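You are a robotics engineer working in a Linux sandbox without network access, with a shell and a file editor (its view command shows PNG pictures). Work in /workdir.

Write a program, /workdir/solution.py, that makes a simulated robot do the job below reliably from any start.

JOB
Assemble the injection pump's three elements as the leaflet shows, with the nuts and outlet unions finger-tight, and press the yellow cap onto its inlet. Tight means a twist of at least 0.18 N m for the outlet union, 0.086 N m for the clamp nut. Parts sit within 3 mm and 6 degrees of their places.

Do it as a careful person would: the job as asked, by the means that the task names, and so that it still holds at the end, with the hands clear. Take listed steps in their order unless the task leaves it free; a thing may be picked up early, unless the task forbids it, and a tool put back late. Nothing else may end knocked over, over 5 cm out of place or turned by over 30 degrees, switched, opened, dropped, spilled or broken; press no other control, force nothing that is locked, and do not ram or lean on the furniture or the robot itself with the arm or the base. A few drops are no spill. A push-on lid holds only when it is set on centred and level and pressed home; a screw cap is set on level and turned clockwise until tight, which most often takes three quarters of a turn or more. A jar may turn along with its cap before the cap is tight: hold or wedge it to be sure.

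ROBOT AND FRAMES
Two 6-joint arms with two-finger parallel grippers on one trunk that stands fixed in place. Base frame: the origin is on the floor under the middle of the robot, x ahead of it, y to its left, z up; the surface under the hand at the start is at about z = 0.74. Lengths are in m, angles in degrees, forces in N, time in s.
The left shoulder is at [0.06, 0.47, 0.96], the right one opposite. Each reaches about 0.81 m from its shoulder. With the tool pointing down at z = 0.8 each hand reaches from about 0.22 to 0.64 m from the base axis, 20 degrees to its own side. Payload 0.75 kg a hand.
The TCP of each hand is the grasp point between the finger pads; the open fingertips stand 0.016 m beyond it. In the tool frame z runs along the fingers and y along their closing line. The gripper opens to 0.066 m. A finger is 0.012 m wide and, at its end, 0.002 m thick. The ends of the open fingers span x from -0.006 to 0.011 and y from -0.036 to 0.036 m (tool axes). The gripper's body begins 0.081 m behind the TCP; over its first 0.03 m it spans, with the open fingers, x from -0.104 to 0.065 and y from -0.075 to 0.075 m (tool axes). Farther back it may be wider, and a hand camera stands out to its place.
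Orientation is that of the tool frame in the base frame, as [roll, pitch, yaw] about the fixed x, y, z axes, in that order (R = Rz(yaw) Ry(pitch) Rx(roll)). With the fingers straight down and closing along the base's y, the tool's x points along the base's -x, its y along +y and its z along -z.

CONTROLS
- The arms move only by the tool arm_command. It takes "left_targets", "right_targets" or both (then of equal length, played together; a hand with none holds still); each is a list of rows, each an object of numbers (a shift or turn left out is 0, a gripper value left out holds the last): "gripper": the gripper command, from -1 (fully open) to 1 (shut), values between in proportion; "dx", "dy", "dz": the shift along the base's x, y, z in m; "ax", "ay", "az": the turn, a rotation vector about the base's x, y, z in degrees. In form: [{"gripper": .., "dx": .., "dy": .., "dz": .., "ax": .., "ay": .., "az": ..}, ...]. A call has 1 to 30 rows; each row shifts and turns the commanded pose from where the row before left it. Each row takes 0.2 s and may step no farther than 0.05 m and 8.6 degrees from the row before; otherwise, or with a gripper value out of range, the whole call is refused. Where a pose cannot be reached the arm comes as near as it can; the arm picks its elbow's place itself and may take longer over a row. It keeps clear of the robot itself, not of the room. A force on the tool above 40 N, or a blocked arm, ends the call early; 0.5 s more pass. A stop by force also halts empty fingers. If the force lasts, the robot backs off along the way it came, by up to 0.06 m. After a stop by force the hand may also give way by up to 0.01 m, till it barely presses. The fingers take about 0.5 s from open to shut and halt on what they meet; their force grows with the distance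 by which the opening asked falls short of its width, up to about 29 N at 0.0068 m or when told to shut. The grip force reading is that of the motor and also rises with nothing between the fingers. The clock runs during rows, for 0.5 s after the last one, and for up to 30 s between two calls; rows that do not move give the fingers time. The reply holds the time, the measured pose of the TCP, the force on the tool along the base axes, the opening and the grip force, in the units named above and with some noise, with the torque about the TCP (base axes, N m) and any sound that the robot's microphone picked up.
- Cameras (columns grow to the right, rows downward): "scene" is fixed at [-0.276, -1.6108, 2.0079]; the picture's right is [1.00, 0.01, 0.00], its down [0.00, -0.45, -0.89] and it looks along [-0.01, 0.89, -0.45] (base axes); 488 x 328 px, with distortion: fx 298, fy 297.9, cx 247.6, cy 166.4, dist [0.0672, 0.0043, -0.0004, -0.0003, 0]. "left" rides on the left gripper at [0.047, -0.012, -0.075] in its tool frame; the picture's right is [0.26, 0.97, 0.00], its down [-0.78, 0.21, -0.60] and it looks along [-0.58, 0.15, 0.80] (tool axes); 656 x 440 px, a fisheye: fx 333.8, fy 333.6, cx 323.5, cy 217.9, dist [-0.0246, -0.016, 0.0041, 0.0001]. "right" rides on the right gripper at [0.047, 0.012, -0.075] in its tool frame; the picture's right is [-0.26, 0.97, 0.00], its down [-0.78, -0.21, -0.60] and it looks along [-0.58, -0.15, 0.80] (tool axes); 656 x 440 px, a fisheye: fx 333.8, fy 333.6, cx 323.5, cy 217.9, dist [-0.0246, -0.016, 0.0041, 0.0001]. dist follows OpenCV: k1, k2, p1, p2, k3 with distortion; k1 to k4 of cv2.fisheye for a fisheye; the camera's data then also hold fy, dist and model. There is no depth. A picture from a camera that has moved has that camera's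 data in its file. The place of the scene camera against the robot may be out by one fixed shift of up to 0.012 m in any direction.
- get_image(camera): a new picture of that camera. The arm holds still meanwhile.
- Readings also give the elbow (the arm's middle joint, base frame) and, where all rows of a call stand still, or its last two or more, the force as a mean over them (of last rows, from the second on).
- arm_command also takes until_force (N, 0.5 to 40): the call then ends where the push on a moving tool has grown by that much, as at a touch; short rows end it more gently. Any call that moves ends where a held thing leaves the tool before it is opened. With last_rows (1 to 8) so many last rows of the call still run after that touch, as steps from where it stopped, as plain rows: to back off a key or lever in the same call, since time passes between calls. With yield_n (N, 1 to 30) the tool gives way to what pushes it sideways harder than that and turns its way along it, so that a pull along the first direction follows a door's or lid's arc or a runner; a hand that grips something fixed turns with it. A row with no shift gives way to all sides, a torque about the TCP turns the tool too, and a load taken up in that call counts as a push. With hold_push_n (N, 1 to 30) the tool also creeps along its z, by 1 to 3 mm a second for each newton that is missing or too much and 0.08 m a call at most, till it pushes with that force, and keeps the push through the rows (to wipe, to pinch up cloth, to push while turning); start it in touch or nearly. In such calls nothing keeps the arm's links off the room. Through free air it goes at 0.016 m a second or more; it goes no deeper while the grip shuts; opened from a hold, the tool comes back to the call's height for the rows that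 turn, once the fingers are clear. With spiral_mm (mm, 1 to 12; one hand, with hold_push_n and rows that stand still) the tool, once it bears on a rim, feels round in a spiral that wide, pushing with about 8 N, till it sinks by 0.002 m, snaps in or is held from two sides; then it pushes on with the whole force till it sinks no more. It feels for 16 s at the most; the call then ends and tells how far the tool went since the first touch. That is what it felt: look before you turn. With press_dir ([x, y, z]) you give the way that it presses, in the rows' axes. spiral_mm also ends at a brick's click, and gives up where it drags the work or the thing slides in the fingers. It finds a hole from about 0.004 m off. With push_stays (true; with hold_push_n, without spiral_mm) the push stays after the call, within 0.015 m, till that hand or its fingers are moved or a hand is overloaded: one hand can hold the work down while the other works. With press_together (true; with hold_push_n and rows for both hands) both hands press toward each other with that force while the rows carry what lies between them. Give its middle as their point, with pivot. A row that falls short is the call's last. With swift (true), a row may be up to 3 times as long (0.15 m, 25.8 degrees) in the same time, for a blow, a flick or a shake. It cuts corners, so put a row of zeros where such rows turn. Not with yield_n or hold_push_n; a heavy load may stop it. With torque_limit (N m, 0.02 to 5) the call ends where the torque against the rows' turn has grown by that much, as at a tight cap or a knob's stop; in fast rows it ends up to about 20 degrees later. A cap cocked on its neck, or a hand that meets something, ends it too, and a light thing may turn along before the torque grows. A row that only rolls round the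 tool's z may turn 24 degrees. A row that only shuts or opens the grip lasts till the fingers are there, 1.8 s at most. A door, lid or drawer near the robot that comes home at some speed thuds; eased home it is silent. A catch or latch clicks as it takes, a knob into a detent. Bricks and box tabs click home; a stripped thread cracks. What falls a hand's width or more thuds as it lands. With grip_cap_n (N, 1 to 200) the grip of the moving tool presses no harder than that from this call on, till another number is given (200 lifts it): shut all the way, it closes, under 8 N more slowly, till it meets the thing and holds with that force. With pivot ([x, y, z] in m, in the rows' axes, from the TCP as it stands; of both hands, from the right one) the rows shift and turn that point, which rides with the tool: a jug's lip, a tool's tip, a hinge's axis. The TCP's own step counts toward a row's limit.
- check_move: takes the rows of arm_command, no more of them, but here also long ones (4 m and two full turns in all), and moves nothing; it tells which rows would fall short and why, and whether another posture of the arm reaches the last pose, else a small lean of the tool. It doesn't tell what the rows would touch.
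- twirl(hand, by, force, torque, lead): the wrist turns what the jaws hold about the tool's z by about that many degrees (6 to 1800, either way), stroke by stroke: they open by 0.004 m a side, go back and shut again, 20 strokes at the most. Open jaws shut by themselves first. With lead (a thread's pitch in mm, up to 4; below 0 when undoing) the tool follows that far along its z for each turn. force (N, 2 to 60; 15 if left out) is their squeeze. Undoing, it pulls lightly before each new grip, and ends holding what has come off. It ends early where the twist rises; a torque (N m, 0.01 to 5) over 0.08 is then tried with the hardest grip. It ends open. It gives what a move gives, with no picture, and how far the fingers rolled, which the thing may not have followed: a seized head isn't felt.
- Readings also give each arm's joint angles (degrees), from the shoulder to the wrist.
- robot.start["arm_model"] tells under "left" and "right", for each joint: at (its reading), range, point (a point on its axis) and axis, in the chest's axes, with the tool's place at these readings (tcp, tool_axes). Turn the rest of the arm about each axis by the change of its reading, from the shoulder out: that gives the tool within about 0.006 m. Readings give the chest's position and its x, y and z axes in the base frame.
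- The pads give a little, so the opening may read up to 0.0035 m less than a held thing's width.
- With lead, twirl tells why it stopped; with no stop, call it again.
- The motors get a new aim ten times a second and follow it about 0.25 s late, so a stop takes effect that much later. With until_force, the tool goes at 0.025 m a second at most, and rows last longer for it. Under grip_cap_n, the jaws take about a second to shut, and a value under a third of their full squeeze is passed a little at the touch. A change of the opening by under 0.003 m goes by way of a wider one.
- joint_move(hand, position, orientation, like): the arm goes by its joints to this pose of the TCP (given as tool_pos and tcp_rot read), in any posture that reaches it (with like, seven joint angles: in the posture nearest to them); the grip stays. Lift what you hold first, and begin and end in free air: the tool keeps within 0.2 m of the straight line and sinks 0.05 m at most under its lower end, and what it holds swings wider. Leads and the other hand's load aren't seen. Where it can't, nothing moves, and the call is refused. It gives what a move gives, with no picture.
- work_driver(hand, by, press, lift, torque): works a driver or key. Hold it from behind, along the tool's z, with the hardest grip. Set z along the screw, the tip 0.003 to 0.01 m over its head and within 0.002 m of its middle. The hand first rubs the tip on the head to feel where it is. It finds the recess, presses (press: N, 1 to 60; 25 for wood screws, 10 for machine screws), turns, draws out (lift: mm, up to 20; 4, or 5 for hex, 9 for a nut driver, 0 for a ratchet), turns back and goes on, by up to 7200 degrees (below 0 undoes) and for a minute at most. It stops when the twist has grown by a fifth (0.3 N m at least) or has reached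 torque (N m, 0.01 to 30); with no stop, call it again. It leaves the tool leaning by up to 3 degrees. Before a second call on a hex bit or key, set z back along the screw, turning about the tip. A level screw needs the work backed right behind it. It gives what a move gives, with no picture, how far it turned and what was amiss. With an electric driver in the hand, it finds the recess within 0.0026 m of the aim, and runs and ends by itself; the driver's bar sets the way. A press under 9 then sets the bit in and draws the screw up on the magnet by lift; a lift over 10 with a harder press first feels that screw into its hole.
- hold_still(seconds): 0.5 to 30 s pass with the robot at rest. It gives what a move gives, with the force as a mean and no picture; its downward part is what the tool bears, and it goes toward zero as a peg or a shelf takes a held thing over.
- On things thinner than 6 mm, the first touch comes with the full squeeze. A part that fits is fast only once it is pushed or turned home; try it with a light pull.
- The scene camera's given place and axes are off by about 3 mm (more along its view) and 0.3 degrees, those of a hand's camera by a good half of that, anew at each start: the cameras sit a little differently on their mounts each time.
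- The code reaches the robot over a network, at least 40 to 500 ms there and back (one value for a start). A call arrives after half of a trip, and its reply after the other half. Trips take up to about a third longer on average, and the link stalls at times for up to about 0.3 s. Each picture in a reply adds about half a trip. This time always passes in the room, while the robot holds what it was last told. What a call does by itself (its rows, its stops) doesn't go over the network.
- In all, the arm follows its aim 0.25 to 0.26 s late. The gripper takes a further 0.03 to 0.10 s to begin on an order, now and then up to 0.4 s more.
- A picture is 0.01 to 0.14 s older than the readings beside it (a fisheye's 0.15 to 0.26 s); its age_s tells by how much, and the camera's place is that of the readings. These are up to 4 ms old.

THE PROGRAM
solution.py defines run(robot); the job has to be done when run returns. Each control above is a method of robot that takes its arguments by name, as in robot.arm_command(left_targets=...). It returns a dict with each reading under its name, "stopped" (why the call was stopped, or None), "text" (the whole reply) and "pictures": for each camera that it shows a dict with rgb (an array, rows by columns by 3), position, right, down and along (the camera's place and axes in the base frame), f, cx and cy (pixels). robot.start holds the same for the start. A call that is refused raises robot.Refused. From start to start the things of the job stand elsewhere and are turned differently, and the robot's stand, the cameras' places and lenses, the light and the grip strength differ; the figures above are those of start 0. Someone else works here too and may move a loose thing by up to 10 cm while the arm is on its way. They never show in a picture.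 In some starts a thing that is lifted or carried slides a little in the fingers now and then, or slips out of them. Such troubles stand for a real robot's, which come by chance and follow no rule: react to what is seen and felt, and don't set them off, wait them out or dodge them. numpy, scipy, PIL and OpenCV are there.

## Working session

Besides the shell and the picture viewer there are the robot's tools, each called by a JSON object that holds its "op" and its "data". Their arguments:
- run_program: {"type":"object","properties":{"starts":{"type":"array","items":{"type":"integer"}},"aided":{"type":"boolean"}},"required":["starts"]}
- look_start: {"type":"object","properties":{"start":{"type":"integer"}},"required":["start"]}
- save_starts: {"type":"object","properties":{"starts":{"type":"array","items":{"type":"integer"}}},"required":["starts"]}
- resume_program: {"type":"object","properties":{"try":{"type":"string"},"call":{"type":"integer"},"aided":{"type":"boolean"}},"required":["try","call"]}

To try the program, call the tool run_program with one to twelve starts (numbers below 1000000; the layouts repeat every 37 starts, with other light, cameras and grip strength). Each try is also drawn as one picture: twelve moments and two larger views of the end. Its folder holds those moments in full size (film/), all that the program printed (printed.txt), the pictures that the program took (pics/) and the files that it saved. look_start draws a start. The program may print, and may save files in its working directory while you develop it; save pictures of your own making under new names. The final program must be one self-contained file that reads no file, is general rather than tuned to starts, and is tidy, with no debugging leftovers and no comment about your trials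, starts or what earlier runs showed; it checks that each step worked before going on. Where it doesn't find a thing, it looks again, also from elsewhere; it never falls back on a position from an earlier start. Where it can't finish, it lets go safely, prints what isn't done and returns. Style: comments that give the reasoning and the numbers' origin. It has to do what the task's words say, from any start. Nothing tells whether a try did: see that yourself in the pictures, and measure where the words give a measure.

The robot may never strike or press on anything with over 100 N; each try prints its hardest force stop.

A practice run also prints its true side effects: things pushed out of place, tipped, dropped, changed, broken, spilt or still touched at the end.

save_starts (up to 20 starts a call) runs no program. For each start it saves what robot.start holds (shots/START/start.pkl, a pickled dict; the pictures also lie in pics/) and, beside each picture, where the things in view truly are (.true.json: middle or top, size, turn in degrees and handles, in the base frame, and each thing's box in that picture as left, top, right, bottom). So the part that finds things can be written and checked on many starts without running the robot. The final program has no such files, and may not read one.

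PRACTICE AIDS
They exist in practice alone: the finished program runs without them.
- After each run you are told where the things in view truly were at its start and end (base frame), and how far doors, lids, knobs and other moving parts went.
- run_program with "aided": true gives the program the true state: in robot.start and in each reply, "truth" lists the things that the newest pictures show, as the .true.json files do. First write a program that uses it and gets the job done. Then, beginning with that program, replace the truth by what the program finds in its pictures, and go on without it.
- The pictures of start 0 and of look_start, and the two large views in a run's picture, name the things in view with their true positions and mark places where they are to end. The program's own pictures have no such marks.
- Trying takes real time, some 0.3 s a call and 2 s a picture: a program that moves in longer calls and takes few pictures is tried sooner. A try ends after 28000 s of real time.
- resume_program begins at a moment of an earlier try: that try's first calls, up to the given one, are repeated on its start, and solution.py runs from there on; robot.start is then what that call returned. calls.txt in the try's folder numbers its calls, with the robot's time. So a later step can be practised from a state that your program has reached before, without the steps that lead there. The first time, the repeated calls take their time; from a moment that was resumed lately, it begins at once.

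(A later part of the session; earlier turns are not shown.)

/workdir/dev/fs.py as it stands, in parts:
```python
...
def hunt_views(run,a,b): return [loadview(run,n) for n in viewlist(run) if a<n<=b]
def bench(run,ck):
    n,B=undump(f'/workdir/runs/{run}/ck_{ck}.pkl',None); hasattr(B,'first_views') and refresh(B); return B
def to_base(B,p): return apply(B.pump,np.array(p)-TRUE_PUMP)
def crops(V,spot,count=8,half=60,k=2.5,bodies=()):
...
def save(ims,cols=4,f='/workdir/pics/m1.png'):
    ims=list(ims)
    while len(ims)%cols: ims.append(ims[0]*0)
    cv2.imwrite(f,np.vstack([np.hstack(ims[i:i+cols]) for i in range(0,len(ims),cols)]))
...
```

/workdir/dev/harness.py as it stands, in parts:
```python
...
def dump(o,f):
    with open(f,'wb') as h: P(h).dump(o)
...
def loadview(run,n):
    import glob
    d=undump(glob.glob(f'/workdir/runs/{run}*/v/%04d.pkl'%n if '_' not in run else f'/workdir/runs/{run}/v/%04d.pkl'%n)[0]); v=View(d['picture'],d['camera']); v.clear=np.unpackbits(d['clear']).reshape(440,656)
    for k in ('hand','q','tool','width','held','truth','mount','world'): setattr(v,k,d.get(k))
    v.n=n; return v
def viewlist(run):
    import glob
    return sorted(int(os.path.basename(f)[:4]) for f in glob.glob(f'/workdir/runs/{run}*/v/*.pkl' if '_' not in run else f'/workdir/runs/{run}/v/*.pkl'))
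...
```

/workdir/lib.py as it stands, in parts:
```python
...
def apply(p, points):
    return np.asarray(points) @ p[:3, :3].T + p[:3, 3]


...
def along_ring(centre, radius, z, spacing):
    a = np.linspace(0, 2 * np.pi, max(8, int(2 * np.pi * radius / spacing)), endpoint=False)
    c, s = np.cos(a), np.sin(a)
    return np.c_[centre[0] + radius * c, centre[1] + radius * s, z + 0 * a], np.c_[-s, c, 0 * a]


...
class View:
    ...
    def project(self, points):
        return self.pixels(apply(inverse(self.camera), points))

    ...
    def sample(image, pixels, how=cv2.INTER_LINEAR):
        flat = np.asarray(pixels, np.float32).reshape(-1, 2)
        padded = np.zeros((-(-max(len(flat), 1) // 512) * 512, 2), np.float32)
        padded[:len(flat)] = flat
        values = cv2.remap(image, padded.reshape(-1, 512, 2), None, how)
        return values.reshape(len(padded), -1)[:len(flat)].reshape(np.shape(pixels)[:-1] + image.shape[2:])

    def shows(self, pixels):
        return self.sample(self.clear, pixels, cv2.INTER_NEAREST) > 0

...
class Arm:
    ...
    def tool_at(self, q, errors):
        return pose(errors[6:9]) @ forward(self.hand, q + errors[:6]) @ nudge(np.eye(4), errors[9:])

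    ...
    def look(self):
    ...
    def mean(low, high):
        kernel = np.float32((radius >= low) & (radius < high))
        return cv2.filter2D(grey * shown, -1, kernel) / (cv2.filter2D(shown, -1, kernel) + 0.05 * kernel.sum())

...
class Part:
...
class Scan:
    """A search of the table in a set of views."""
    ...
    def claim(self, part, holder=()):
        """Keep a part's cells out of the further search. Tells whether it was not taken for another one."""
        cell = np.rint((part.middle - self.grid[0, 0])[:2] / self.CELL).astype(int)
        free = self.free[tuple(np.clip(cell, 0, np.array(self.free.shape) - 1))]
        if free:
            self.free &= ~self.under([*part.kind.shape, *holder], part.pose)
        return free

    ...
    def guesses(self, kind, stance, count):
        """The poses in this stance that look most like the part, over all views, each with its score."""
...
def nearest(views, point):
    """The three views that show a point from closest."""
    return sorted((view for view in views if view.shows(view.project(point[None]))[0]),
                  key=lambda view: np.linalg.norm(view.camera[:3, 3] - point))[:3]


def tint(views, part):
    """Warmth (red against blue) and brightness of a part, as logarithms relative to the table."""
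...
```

View /workdir/runs/044_start51/film.png

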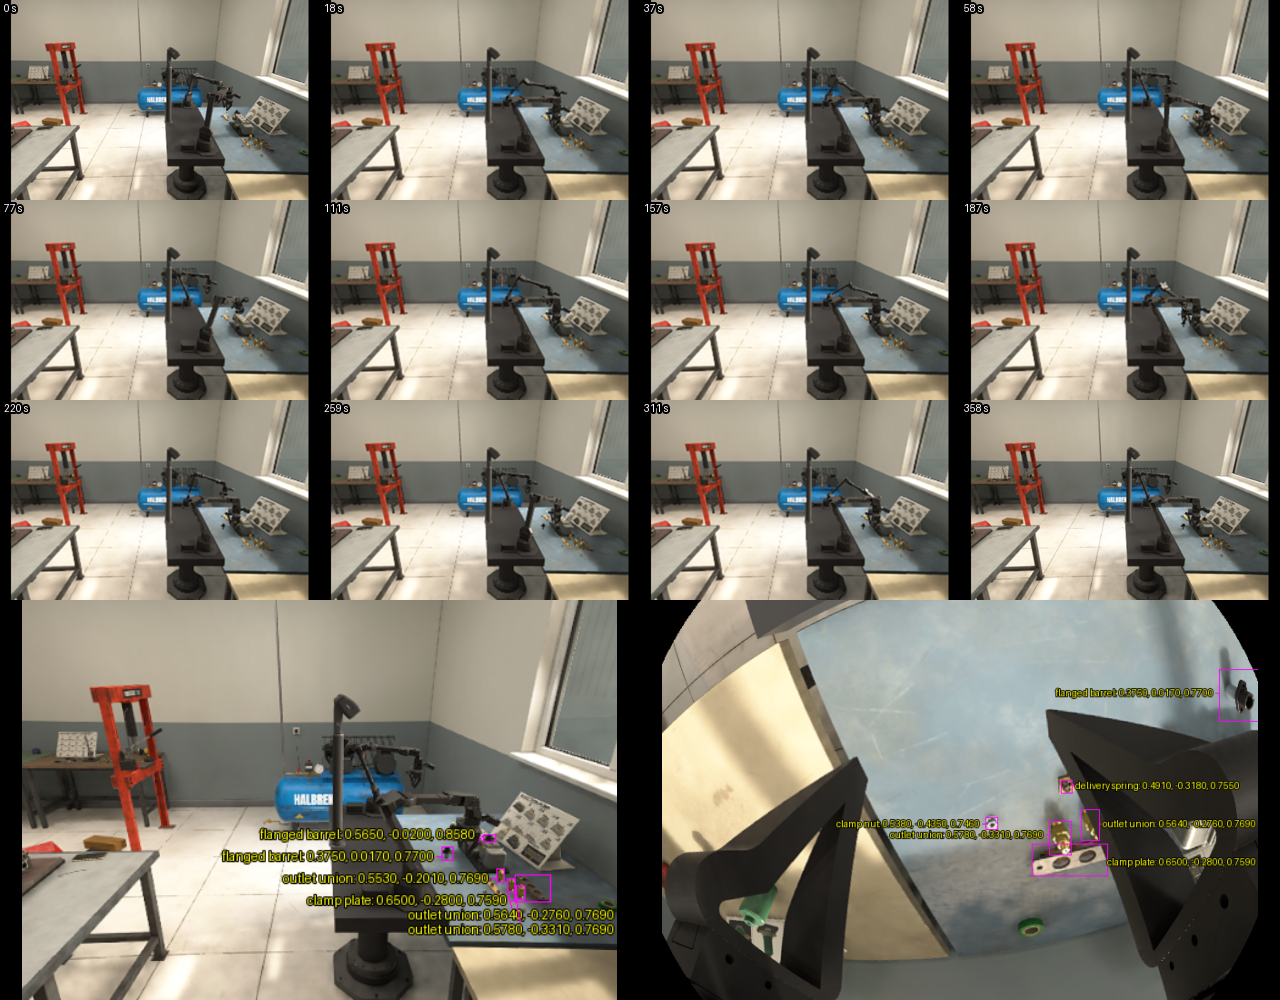

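```bash
cd /workdir && grep -nE 'candidate|found|missing' runs/044_start51/notes.txt | cut -c1-150 | head -40; cat > dev/t90.py <<'E'
import sys; sys.path[:0]=['/workdir','/workdir/dev']
from fs import *
run='044_start51'
V=hunt_views(run,0,190)
last=None
for v in V:
    T=[(t['centre'],t.get('tilt')) for t in v.truth or [] if 'seat' in t['name'] and t['centre'][0]>0.62]
    print(v.n,v.hand,(v.camera[:3,3]*1000).round(),T)
B=bench(run,'p00')
print([(p.kind.name,(p.middle*1000).round()) for p in B.loose if p.kind is SEAT])
E
python3 dev/t90.py
```

```text
1:87   candidate clamp plate 0.82 0.00 [656.4 -277.3 760.4] 0.09 T[-3.6 0.9 -0.1] y-90 t0 z-107
2:87 found clamp plate 0.82 [656.4 -277.3 760.4]
3:87   candidate clamp plate 0.67 0.00 [656.9 -327.7 759.8] 0.08 T[-4.1 51.3 0.4] y-90 t0 z-107
4:87   candidate clamp plate 0.65 0.00 [656.7 -227.4 760.1] 0.11 T[-3.7 -49.0 0.1] y-90 t0 z-107
5:87   candidate valve seat 0.85 0.00 [697.7 122.0 750.9] 0.0007 T[-0.9 1.6 1.1] y-125 t0 z-123
6:87 found valve seat 0.85 [697.7 122.0 750.9]
7:87   candidate clamp nut 0.65 0.00 [447.5 -297.7 745.6] 0.0087 T[-2.6 0.8 1.7] y-58 t0 z-123
8:87 found clamp nut 0.65 [447.5 -297.7 745.6]
9:87   candidate clamp nut 0.49 0.00 [501.9 367.6 745.3] 0.0019 T--
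10:87 missing []
28:125   candidate valve seat 0.51 0.0670 [485.2 142.1 749.5] 103.20 T--
29:125   candidate valve seat 0.50 0.00 [463.6 272.9 749.5] 99.81 T[-4.5 56.1 2.5] y-52 t0 z-123
6 left [ 335.  208. 1024.] [([0.693, 0.12, 0.751], 0)]
9 left [ 334.  378. 1026.] [([0.693, 0.12, 0.751], 0)]
12 left [ 428.  378. 1020.] []
15 left [ 519.  377. 1013.] [([0.693, 0.12, 0.751], 0)]
18 left [ 514.  206. 1010.] [([0.693, 0.12, 0.751], 0)]
21 left [ 428.  197. 1020.] [([0.693, 0.12, 0.751], 0)]
24 left [ 331.   58. 1050.] []
27 left [ 390.  109. 1069.] []
30 left [ 417.   99. 1006.] []
33 left [378.  63. 967.] []
36 left [449. 186. 962.] [([0.693, 0.12, 0.751], 0)]
39 left [518. 206. 987.] [([0.693, 0.12, 0.751], 0)]
43 right [ 332. -209. 1023.] [([0.693, 0.12, 0.751], 0)]
46 right [ 334. -378. 1024.] [([0.693, 0.12, 0.751], 0)]
49 right [ 426. -380. 1020.] [([0.693, 0.12, 0.751], 0)]
52 right [ 518. -377. 1014.] [([0.693, 0.12, 0.751], 0)]
55 right [ 514. -207. 1008.] [([0.693, 0.12, 0.751], 0)]
58 right [ 427. -199. 1019.] [([0.693, 0.12, 0.751], 0)]
61 right [ 333.  -57. 1042.] [([0.693, 0.12, 0.751], 0)]
64 right [ 422.  -41. 1003.] [([0.693, 0.12, 0.751], 0)]
67 right [381.  -8. 964.] [([0.693, 0.12, 0.751], 0)]
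70 right [ 458. -125.  959.] [([0.693, 0.12, 0.751], 0)]
73 right [ 527. -141.  983.] [([0.693, 0.12, 0.751], 0)]
77 left [ 281.   70. 1029.] [([0.693, 0.12, 0.751], 0)]
80 left [ 424.  199. 1024.] [([0.693, 0.12, 0.751], 0)]
84 right [ 282.  -67. 1024.] [([0.693, 0.12, 0.751], 0)]
87 right [ 426. -196. 1020.] [([0.693, 0.12, 0.751], 0)]
91 left [579. 367. 948.] [([0.693, 0.12, 0.751], 0)]
97 left [589. 368. 922.] [([0.693, 0.12, 0.751], 0)]
100 left [614. 182. 881.] [([0.693, 0.12, 0.751], 0)]
107 left [321.  24. 910.] []
116 left [ 514.  210. 1011.] [([0.7, 0.159, 0.751], 0)]
119 left [ 547.  297. 1007.] [([0.7, 0.159, 0.751], 0)]
122 left [ 423.  198. 1024.] [([0.7, 0.159, 0.751], 0)]
125 left [ 466.  289. 1023.] []
128 left [ 515.  380. 1016.] [([0.7, 0.159, 0.751], 0)]
131 left [ 333.  208. 1029.] [([0.7, 0.159, 0.751], 0)]
134 left [ 424.  379. 1026.] []
137 left [ 499.  469. 1019.] [([0.7, 0.159, 0.751], 0)]
140 left [ 281.   68. 1029.] []
143 left [ 284.  287. 1029.] [([0.7, 0.159, 0.751], 0)]
146 left [ 330.  379. 1028.] []
149 left [ 370.  477. 1029.] [([0.7, 0.159, 0.751], 0)]
153 right [ 515. -207. 1009.] [([0.7, 0.159, 0.751], 0)]
156 right [ 282.  -66. 1023.] [([0.7, 0.159, 0.751], 0)]
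159 right [ 426. -196. 1019.] [([0.7, 0.159, 0.751], 0)]
162 right [ 335. -205. 1025.] [([0.7, 0.159, 0.751], 0)]
165 right [ 549. -296. 1003.] [([0.7, 0.159, 0.751], 0)]
168 right [ 467. -288. 1019.] [([0.7, 0.159, 0.751], 0)]
171 right [ 518. -376. 1012.] [([0.7, 0.159, 0.751], 0)]
174 right [ 284. -287. 1024.] [([0.7, 0.159, 0.751], 0)]
177 right [ 426. -377. 1020.] [([0.7, 0.159, 0.751], 0)]
180 right [ 334. -375. 1024.] [([0.7, 0.159, 0.751], 0)]
183 right [ 499. -468. 1014.] [([0.7, 0.159, 0.751], 0)]
186 right [ 373. -478. 1024.] [([0.7, 0.159, 0.751], 0)]
190 left [553. 412. 879.] []
[('valve seat', array([536., 321., 751.])), ('valve seat', array([457., 328., 752.]))]
```

```bash
cd /workdir && cat > dev/t90.py <<'E'
import sys; sys.path[:0]=['/workdir','/workdir/dev']
from fs import *
run='044_start51'
B=bench(run,'p00'); V=hunt_views(run,110,150)
spot=to_base(B,[0.7,0.159,0.751])
ims=crops(V,spot,8,half=45,k=3.3)
V0=hunt_views(run,0,80); 
for v in V0:
    a=B.arms[v.hand]; v.camera=a.tool_at(v.q,a.errors)@a.mount
ims+=crops(V0,to_base(B,[0.693,0.12,0.751]),4,half=45,k=3.3)
save(ims)
E
python3 dev/t90.py
```

```text
(no output)
```

View /workdir/pics/m1.png

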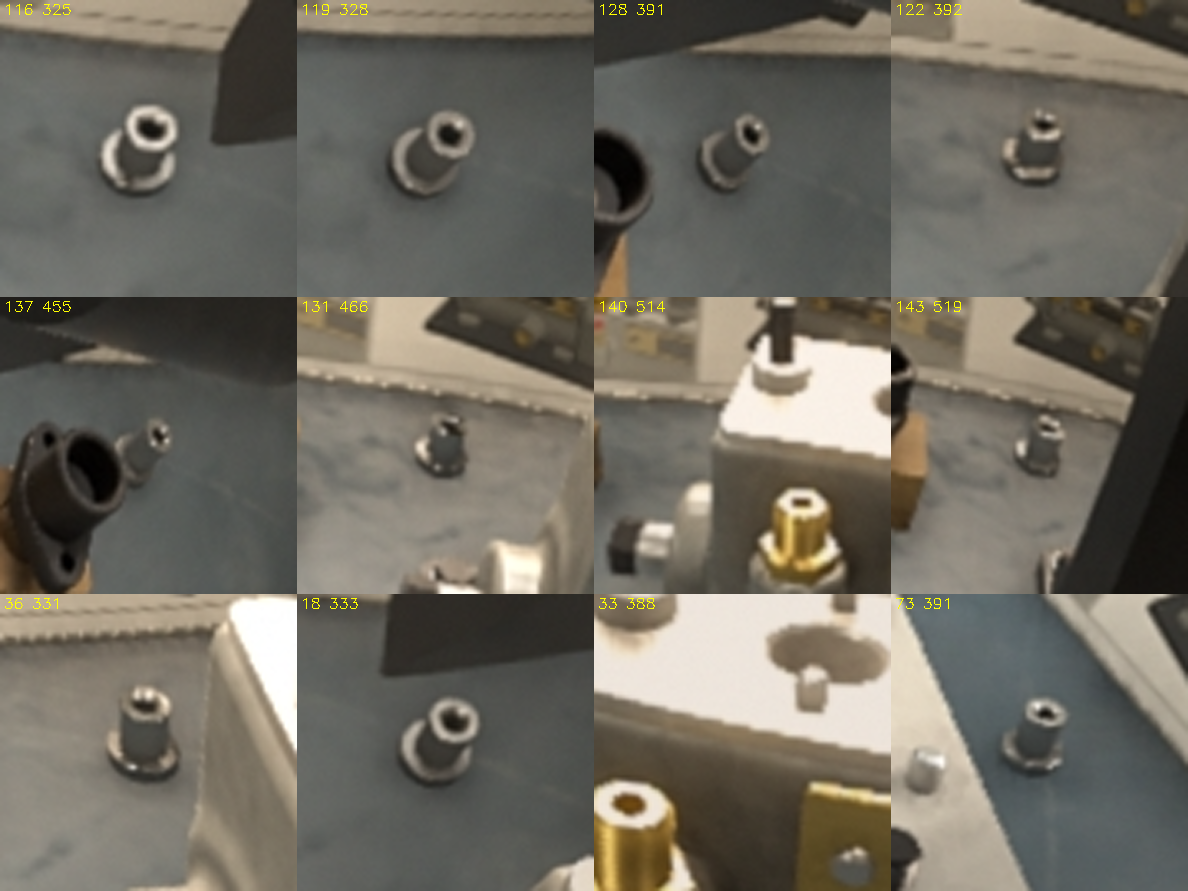

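```bash
cd /workdir && cat src/22_view.py && cat > dev/t90.py <<'E'
import sys; sys.path[:0]=['/workdir','/workdir/dev']
from fs import *
run='044_start51'
B=bench(run,'p00'); V=hunt_views(run,110,150)
spot=to_base(B,[0.7,0.159,0.751])
S=Scan(V,B.pump)
for p in B.loose: S.claim(p)
for sc,pl in S.guesses(SEAT,SEAT.stances[0],10):
    p=Part(SEAT,pl); vs=nearest(V,p.middle); print(round(sc,2),(p.middle*1000).round(),np.round(tint(vs,p),2))
for p in B.loose: print(p.kind.name,np.round(tint(nearest(V,p.middle),p),2),p.kind.look.ravel())
E
python3 dev/t90.py
```

```text
# ---------------------------------------------------------------- pictures

class View:
    """A fisheye picture with the camera's pose and the pixels that show the scene."""

    def __init__(self, picture, camera):
        self.picture, self.camera = picture, camera
        self.rgb = picture['rgb']
        self.focal = np.array([picture['f'], picture['fy']])
        self.centre = np.array([picture['cx'], picture['cy']])
        self.bend = np.r_[picture['dist'][::-1], 1.0]
        self.smooth = cv2.GaussianBlur(np.float32(self.rgb), (0, 0), 0.6)
        self.uncover()

    def uncover(self):
        rows, columns = np.indices(self.rgb.shape[:2])
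        # The lens circle darkens the corners from about 335 px off the middle.
        self.clear = (np.hypot(columns - self.centre[0], rows - self.centre[1]) < 335).astype(np.uint8)
        self.clear[:3] = self.clear[-3:] = self.clear[:, :3] = self.clear[:, -3:] = 0

    def pixels(self, local):
        """Pixels of points given in the camera's frame."""
        off = np.hypot(local[..., 0], local[..., 1]) + 1e-12
        angle = np.minimum(np.arctan2(off, local[..., 2]), 1.6)
        return local[..., :2] * (angle * np.polyval(self.bend, angle ** 2) / off)[..., None] * self.focal + self.centre

    def project(self, points):
        return self.pixels(apply(inverse(self.camera), points))

    def rays(self, pixels):
        flat = (np.asarray(pixels) - self.centre) / self.focal
        off = np.linalg.norm(flat, axis=-1) + 1e-12
        angle = off
        for _ in range(6):
            angle = off / np.polyval(self.bend, angle ** 2)
        local = np.concatenate([flat * (np.sin(angle) / off)[..., None], np.cos(angle)[..., None]], -1)
        return local @ self.camera[:3, :3].T

    def on_level(self, pixels, height):
        rays, eye = self.rays(pixels), self.camera[:3, 3]
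        return eye + rays * ((height - eye[2]) / np.minimum(rays[..., 2], -1e-3))[..., None]

    @staticmethod
    def sample(image, pixels, how=cv2.INTER_LINEAR):
        flat = np.asarray(pixels, np.float32).reshape(-1, 2)
        padded = np.zeros((-(-max(len(flat), 1) // 512) * 512, 2), np.float32)
        padded[:len(flat)] = flat
        values = cv2.remap(image, padded.reshape(-1, 512, 2), None, how)
        return values.reshape(len(padded), -1)[:len(flat)].reshape(np.shape(pixels)[:-1] + image.shape[2:])

    def shows(self, pixels):
        return self.sample(self.clear, pixels, cv2.INTER_NEAREST) > 0

    def table_colour(self):
        """The commonest colour where the picture looks down on the table's level."""
        pixels = np.mgrid[0:self.rgb.shape[1]:12, 0:self.rgb.shape[0]:12].reshape(2, -1).T
        pixels = pixels[self.shows(pixels) & (self.rays(pixels)[:, 2] < -0.45)]
        colours = self.sample(self.smooth, pixels)
        coolness = np.log((colours[:, 2] + 8) / (colours[:, 0] + 8))
        return np.median(colours[coolness >= np.median(coolness)], 0)

    def normals(self, points, tangents):
        pixels = self.project(points)
        along = self.project(points + 0.1 * MM * tangents) - pixels
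        along /= np.linalg.norm(along, axis=-1, keepdims=True) + 1e-12
        return pixels, along[..., ::-1] * [1, -1]

    def steps(self, pixels, normals, reach, keep=3):
        """The strongest colour steps across each edge point: offset (px), contrast and brighter side."""
        across = np.arange(-reach - 1.5, reach + 1.6, 0.5)
        spots = (pixels[:, None, None] + across[:, None, None] * normals[:, None, None]
                 + np.array([-1.0, 0.0, 1.0])[:, None] * (normals[:, ::-1] * [1, -1])[:, None, None])
        profile = self.sample(self.smooth, spots, cv2.INTER_CUBIC).mean(2)
        change = profile[:, 2:] - profile[:, :-2]
        size = np.linalg.norm(change, axis=-1) / np.sqrt(3)
        left, middle, right = size[:, :-2], size[:, 1:-1], size[:, 2:]
        peak = np.where((middle >= left) & (middle > right) & self.shows(spots[:, 2:-2, 1]), middle, 0)
        fine = across[2:-2] + 0.25 * (left - right) / np.minimum(left - 2 * middle + right, -1e-6)
        best = np.argsort(-peak, axis=1)[:, :keep]
        return [np.take_along_axis(a, best, 1) for a in (fine, peak, np.sign(change.sum(-1))[:, 1:-1])]

0.21 [703. 162. 751.] [ 0.19 -0.45]
0.07 [760. 207. 751.] [ 0.33 -0.43]
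barrel [ 0.23 -1.2 ] [-1.    0.5  -3.   -0.25]
outlet union [nan nan] [ 0.45  3.   -0.5   1.  ]
outlet union [nan nan] [ 0.45  3.   -0.5   1.  ]
outlet union [nan nan] [ 0.45  3.   -0.5   1.  ]
dust cap [1.28 0.41] [0.45 3.   0.05 1.  ]
valve seat [ 0.17 -0.04] [-0.2   0.35 -0.4   0.5 ]
valve seat [ 0.17 -0.1 ] [-0.2   0.35 -0.4   0.5 ]
clamp nut [nan nan] [-0.2   0.35 -0.4   0.5 ]
delivery spring [nan nan] [-0.2   0.9  -2.   -0.35]
delivery spring [nan nan] [-0.2   0.9  -2.   -0.35]
delivery spring [nan nan] [-0.2   0.9  -2.   -0.35]
delivery valve [0.21 0.12] [-0.2   0.55 -0.4   1.  ]
delivery valve [0.22 0.11] [-0.2   0.55 -0.4   1.  ]
delivery valve [0.28 0.11] [-0.2   0.55 -0.4   1.  ]
clamp plate [nan nan] [-1  2 -1  1]
clamp nut [ 0.13 -0.46] [-0.2   0.35 -0.4   0.5 ]
barrel [ 0.21 -1.31] [-1.    0.5  -3.   -0.25]
```

```bash
cd /workdir && ls -d runs/*/v | wc -l; ls runs/*/ck_survey.pkl | sed 's/runs.//; s/.ck_survey.pkl//' | tr '\n' ' '; df -h /workdir | tail -1; cat dev/t70.py; cat dev/t58.py
```

```text
84
010_start0 010_start3 010_start8 038_start1 038_start10 038_start11 038_start12 038_start2 038_start3 038_start4 038_start5 038_start6 038_start7 038_start8 038_start9 039_start1 039_start10 039_start11 039_start12 039_start2 039_start3 039_start4 039_start5 039_start6 039_start7 039_start8 039_start9 040_start13 040_start14 040_start15 040_start16 040_start17 040_start18 040_start19 040_start38 040_start39 040_start40 040_start41 040_start42 042_start13 042_start16 042_start2 042_start3 042_start38 042_start4 042_start40 042_start6 043_start43 043_start44 043_start45 043_start46 043_start47 043_start48 043_start49 043_start50 043_start51 043_start52 043_start53 043_start54 044_start15 044_start16 044_start4 044_start48 044_start5 044_start51 044_start52 044_start54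 044_start7 /dev/vda        252G   12G   70G  15% /
import sys; sys.path[:0]=['/workdir','/workdir/dev']
from fs import *
import glob
rows={}
for d in sorted(glob.glob('/workdir/runs/0[34]*_start*')):
    run=os.path.basename(d); st=int(run.split('start')[1])%37
    if not os.path.exists(d+'/ck_survey.pkl'): continue
    rows[st]=run
for st,run in sorted(rows.items()):
    try:
        u=pickle.Unpickler(open(f'/workdir/runs/{run}/ck_survey.pkl','rb')); u.persistent_load=lambda p: None if p=='robot' or p[:4]=='view' else KN[p[5:]] if p[:4]=='kind' else PLACES[int(p[5:])] if p[:4]=='plac' else KN[p[5:]].holder
        n,B=u.load()
    except Exception as e: print(st,run,repr(e)[:60]); continue
    print(st,run,'pump',(B.pump[:3,3]*1000).round(),round(yaw_of(B.pump)/DEG,1))
    print('   ',' '.join(k.name.split()[-1][:3]+':'+','.join('(%d %d)'%tuple(p.middle[:2]*1000) for p in B.loose if p.kind is k) for k in KINDS))
    rows[st]=[(p.kind.name,p.pose) for p in B.loose],B.pump
pickle.dump({k:v for k,v in rows.items() if not isinstance(v,str)},open('/workdir/dev/layouts.pkl','wb'))
from fs import *
import re
def cases():
    for run in sorted(glob.glob('/workdir/runs/'+sys.argv[1])):
        run=os.path.basename(run); seen=set()
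        for l in open(f'/workdir/runs/{run}/notes.txt'):
            m=re.match(r'(\d+) TROUBLE lib.Trouble: (practice drop|the jaws did not|.*no longer)',l)
            if m: yield run,int(m[1])
import glob
part=int(sys.argv[2])
for k,(run,c) in enumerate(cases()):
    if k%2!=part: continue
    B=bench(run,'trouble%d'%c); N=viewlist(run)
    for a in B.arms.values(): a.held=None
    if not hasattr(B,'layout'):
        S=bench(run,'survey'); B.layout=[Part(p.kind,p.pose) for p in S.loose]
    first=[loadview(run,n) for n in N if n<70]; 
    F=[]
    for v in first:
        a=B.arms[v.hand]; v.mount=a.mount; v.camera=a.tool_at(v.q,a.errors)@a.mount
        if v.tool[2,3]<0.975 and np.arccos(-v.tool[2,2])<25*DEG: F.append(v)
    B.first_views=F
    V=[]
    for n in N:
        if n>c:
            v=loadview(run,n)
            if v.held is None and abs(v.tool[2,3]-0.95)<0.012 and v.width>0.06: V.append(v)
            elif V: break
            if len(V)==24: break
    print('###',run,c,len(F),len(V),{k.name:c for k,c in B.missing().items()},flush=True)
    for cnt,least in ((4,0.6),(12,0.55),(24,0.42)):
        if B.missing() and len(V)>=min(cnt,20): print(' stage',cnt); harness._search(B,V[:cnt],least)
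```

```bash
cd /workdir && cat > dev/t91.py <<'E'
# colour statistics of true parts (standing, in survey views), global against local table colour
import sys; sys.path[:0]=['/workdir','/workdir/dev']
from fs import *
import glob
def local_colour(view,c,r=70):
    pixels=c+np.mgrid[-r:r+1:7,-r:r+1:7].reshape(2,-1).T
    pixels=pixels[view.shows(pixels)]
    colours=view.sample(view.smooth,pixels)
    coolness=np.log((colours[:,2]+8)/(colours[:,0]+8))
    return np.median(colours[coolness>=np.median(coolness)],0)
def tint2(views,part):
    kind=part.kind
    ring=along_ring((0,0),0.33*kind.width,0,1)[0]
    points=apply(part.pose,np.vstack([ring+share*kind.height*UP for share in (0.6,0.85)]))
    colours=[np.zeros((0,3))]
    for view in views:
        pixels=view.project(points)
        colours.append(np.log((view.sample(view.smooth,pixels)[view.shows(pixels)]+8)/(local_colour(view,pixels.mean(0))+8)))
    red,green,blue=np.vstack(colours).T
    return (np.percentile(red-blue,100 if kind is CAP else 50),np.median(green))
rows={}
for d in sorted(glob.glob('/workdir/runs/0[34]*_start*')):
    if os.path.exists(d+'/ck_survey.pkl') and os.path.exists(d+'/v'): rows[int(d.split('start')[1])]=os.path.basename(d)
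R=[]
for st,run in sorted(rows.items()):
    try: B=bench(run,'survey')
    except Exception as e: print(run,repr(e)[:50]); continue
    V=[]
    for n in viewlist(run):
        if n<74:
            v=loadview(run,n); a=B.arms[v.hand]; v.camera=a.tool_at(v.q,a.errors)@a.mount; V.append(v)
    for p in B.loose:
        vs=nearest(V,p.middle); R.append((st,p.kind.name,*tint(vs,p),*tint2(vs,p)))
pickle.dump(R,open('dev/tints.pkl','wb'))
for k in KINDS:
    A=np.array([r[2:] for r in R if r[1]==k.name]); print(k.name,len(A),k.look.ravel())
    for j,nm in enumerate(('warm','bright','warmL','brightL')): print('   ',nm,np.percentile(A[:,j],[0,5,50,95,100]).round(2),A[:,j].std().round(2))
E
time python3 dev/t91.py
```

```text
barrel 108 [-1.    0.5  -3.   -0.25]
    warm [0.2  0.22 0.26 0.29 0.32] 0.02
    bright [-1.5  -1.45 -1.27 -1.13 -1.08] 0.09
    warmL [0.15 0.19 0.24 0.27 0.28] 0.03
    brightL [-1.51 -1.37 -1.19 -1.04 -0.98] 0.11
outlet union 108 [ 0.45  3.   -0.5   1.  ]
    warm [0.48 0.6  0.82 0.96 0.99] 0.11
    bright [-0.22 -0.07  0.12  0.26  0.35] 0.11
    warmL [0.46 0.6  0.81 0.94 0.98] 0.11
    brightL [-0.12 -0.04  0.13  0.29  0.37] 0.11
clamp plate 36 [-1  2 -1  1]
    warm [0.38 0.43 0.52 0.59 0.62] 0.05
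    bright [-0.54 -0.47 -0.41 -0.21 -0.19] 0.08
    warmL [0.36 0.39 0.5  0.59 0.59] 0.06
    brightL [-0.49 -0.47 -0.41 -0.32 -0.25] 0.05
dust cap 36 [0.45 3.   0.05 1.  ]
    warm [0.68 1.   1.45 1.72 1.88] 0.25
    bright [0.16 0.18 0.31 0.42 0.45] 0.07
    warmL [0.7  0.98 1.49 1.75 1.93] 0.25
    brightL [0.05 0.17 0.28 0.37 0.46] 0.07
valve seat 108 [-0.2   0.35 -0.4   0.5 ]
    warm [0.09 0.13 0.19 0.26 0.29] 0.04
    bright [-0.36 -0.2   0.02  0.13  0.18] 0.12
    warmL [0.05 0.1  0.19 0.25 0.28] 0.04
    brightL [-0.3  -0.21  0.    0.16  0.23] 0.11
clamp nut 72 [-0.2   0.35 -0.4   0.5 ]
    warm [0.1  0.14 0.2  0.25 0.26] 0.03
    bright [-0.22 -0.13  0.04  0.17  0.28] 0.09
    warmL [0.04 0.09 0.2  0.24 0.26] 0.05
    brightL [-0.25 -0.14  0.04  0.16  0.22] 0.09
delivery spring 108 [-0.2   0.9  -2.   -0.35]
    warm [0.19 0.26 0.36 0.48 0.54] 0.07
    bright [-1.03 -0.89 -0.78 -0.64 -0.59] 0.08
    warmL [0.19 0.25 0.36 0.5  0.53] 0.07
    brightL [-1.04 -0.95 -0.8  -0.68 -0.61] 0.09
delivery valve 108 [-0.2   0.55 -0.4   1.  ]
    warm [0.17 0.19 0.26 0.33 0.36] 0.04
    bright [-0.06  0.03  0.17  0.25  0.3 ] 0.07
    warmL [0.16 0.18 0.25 0.32 0.35] 0.04
    brightL [-0.01  0.04  0.18  0.26  0.3 ] 0.07
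real	0m10.285s
user	0m7.832s
sys	0m0.713s
```

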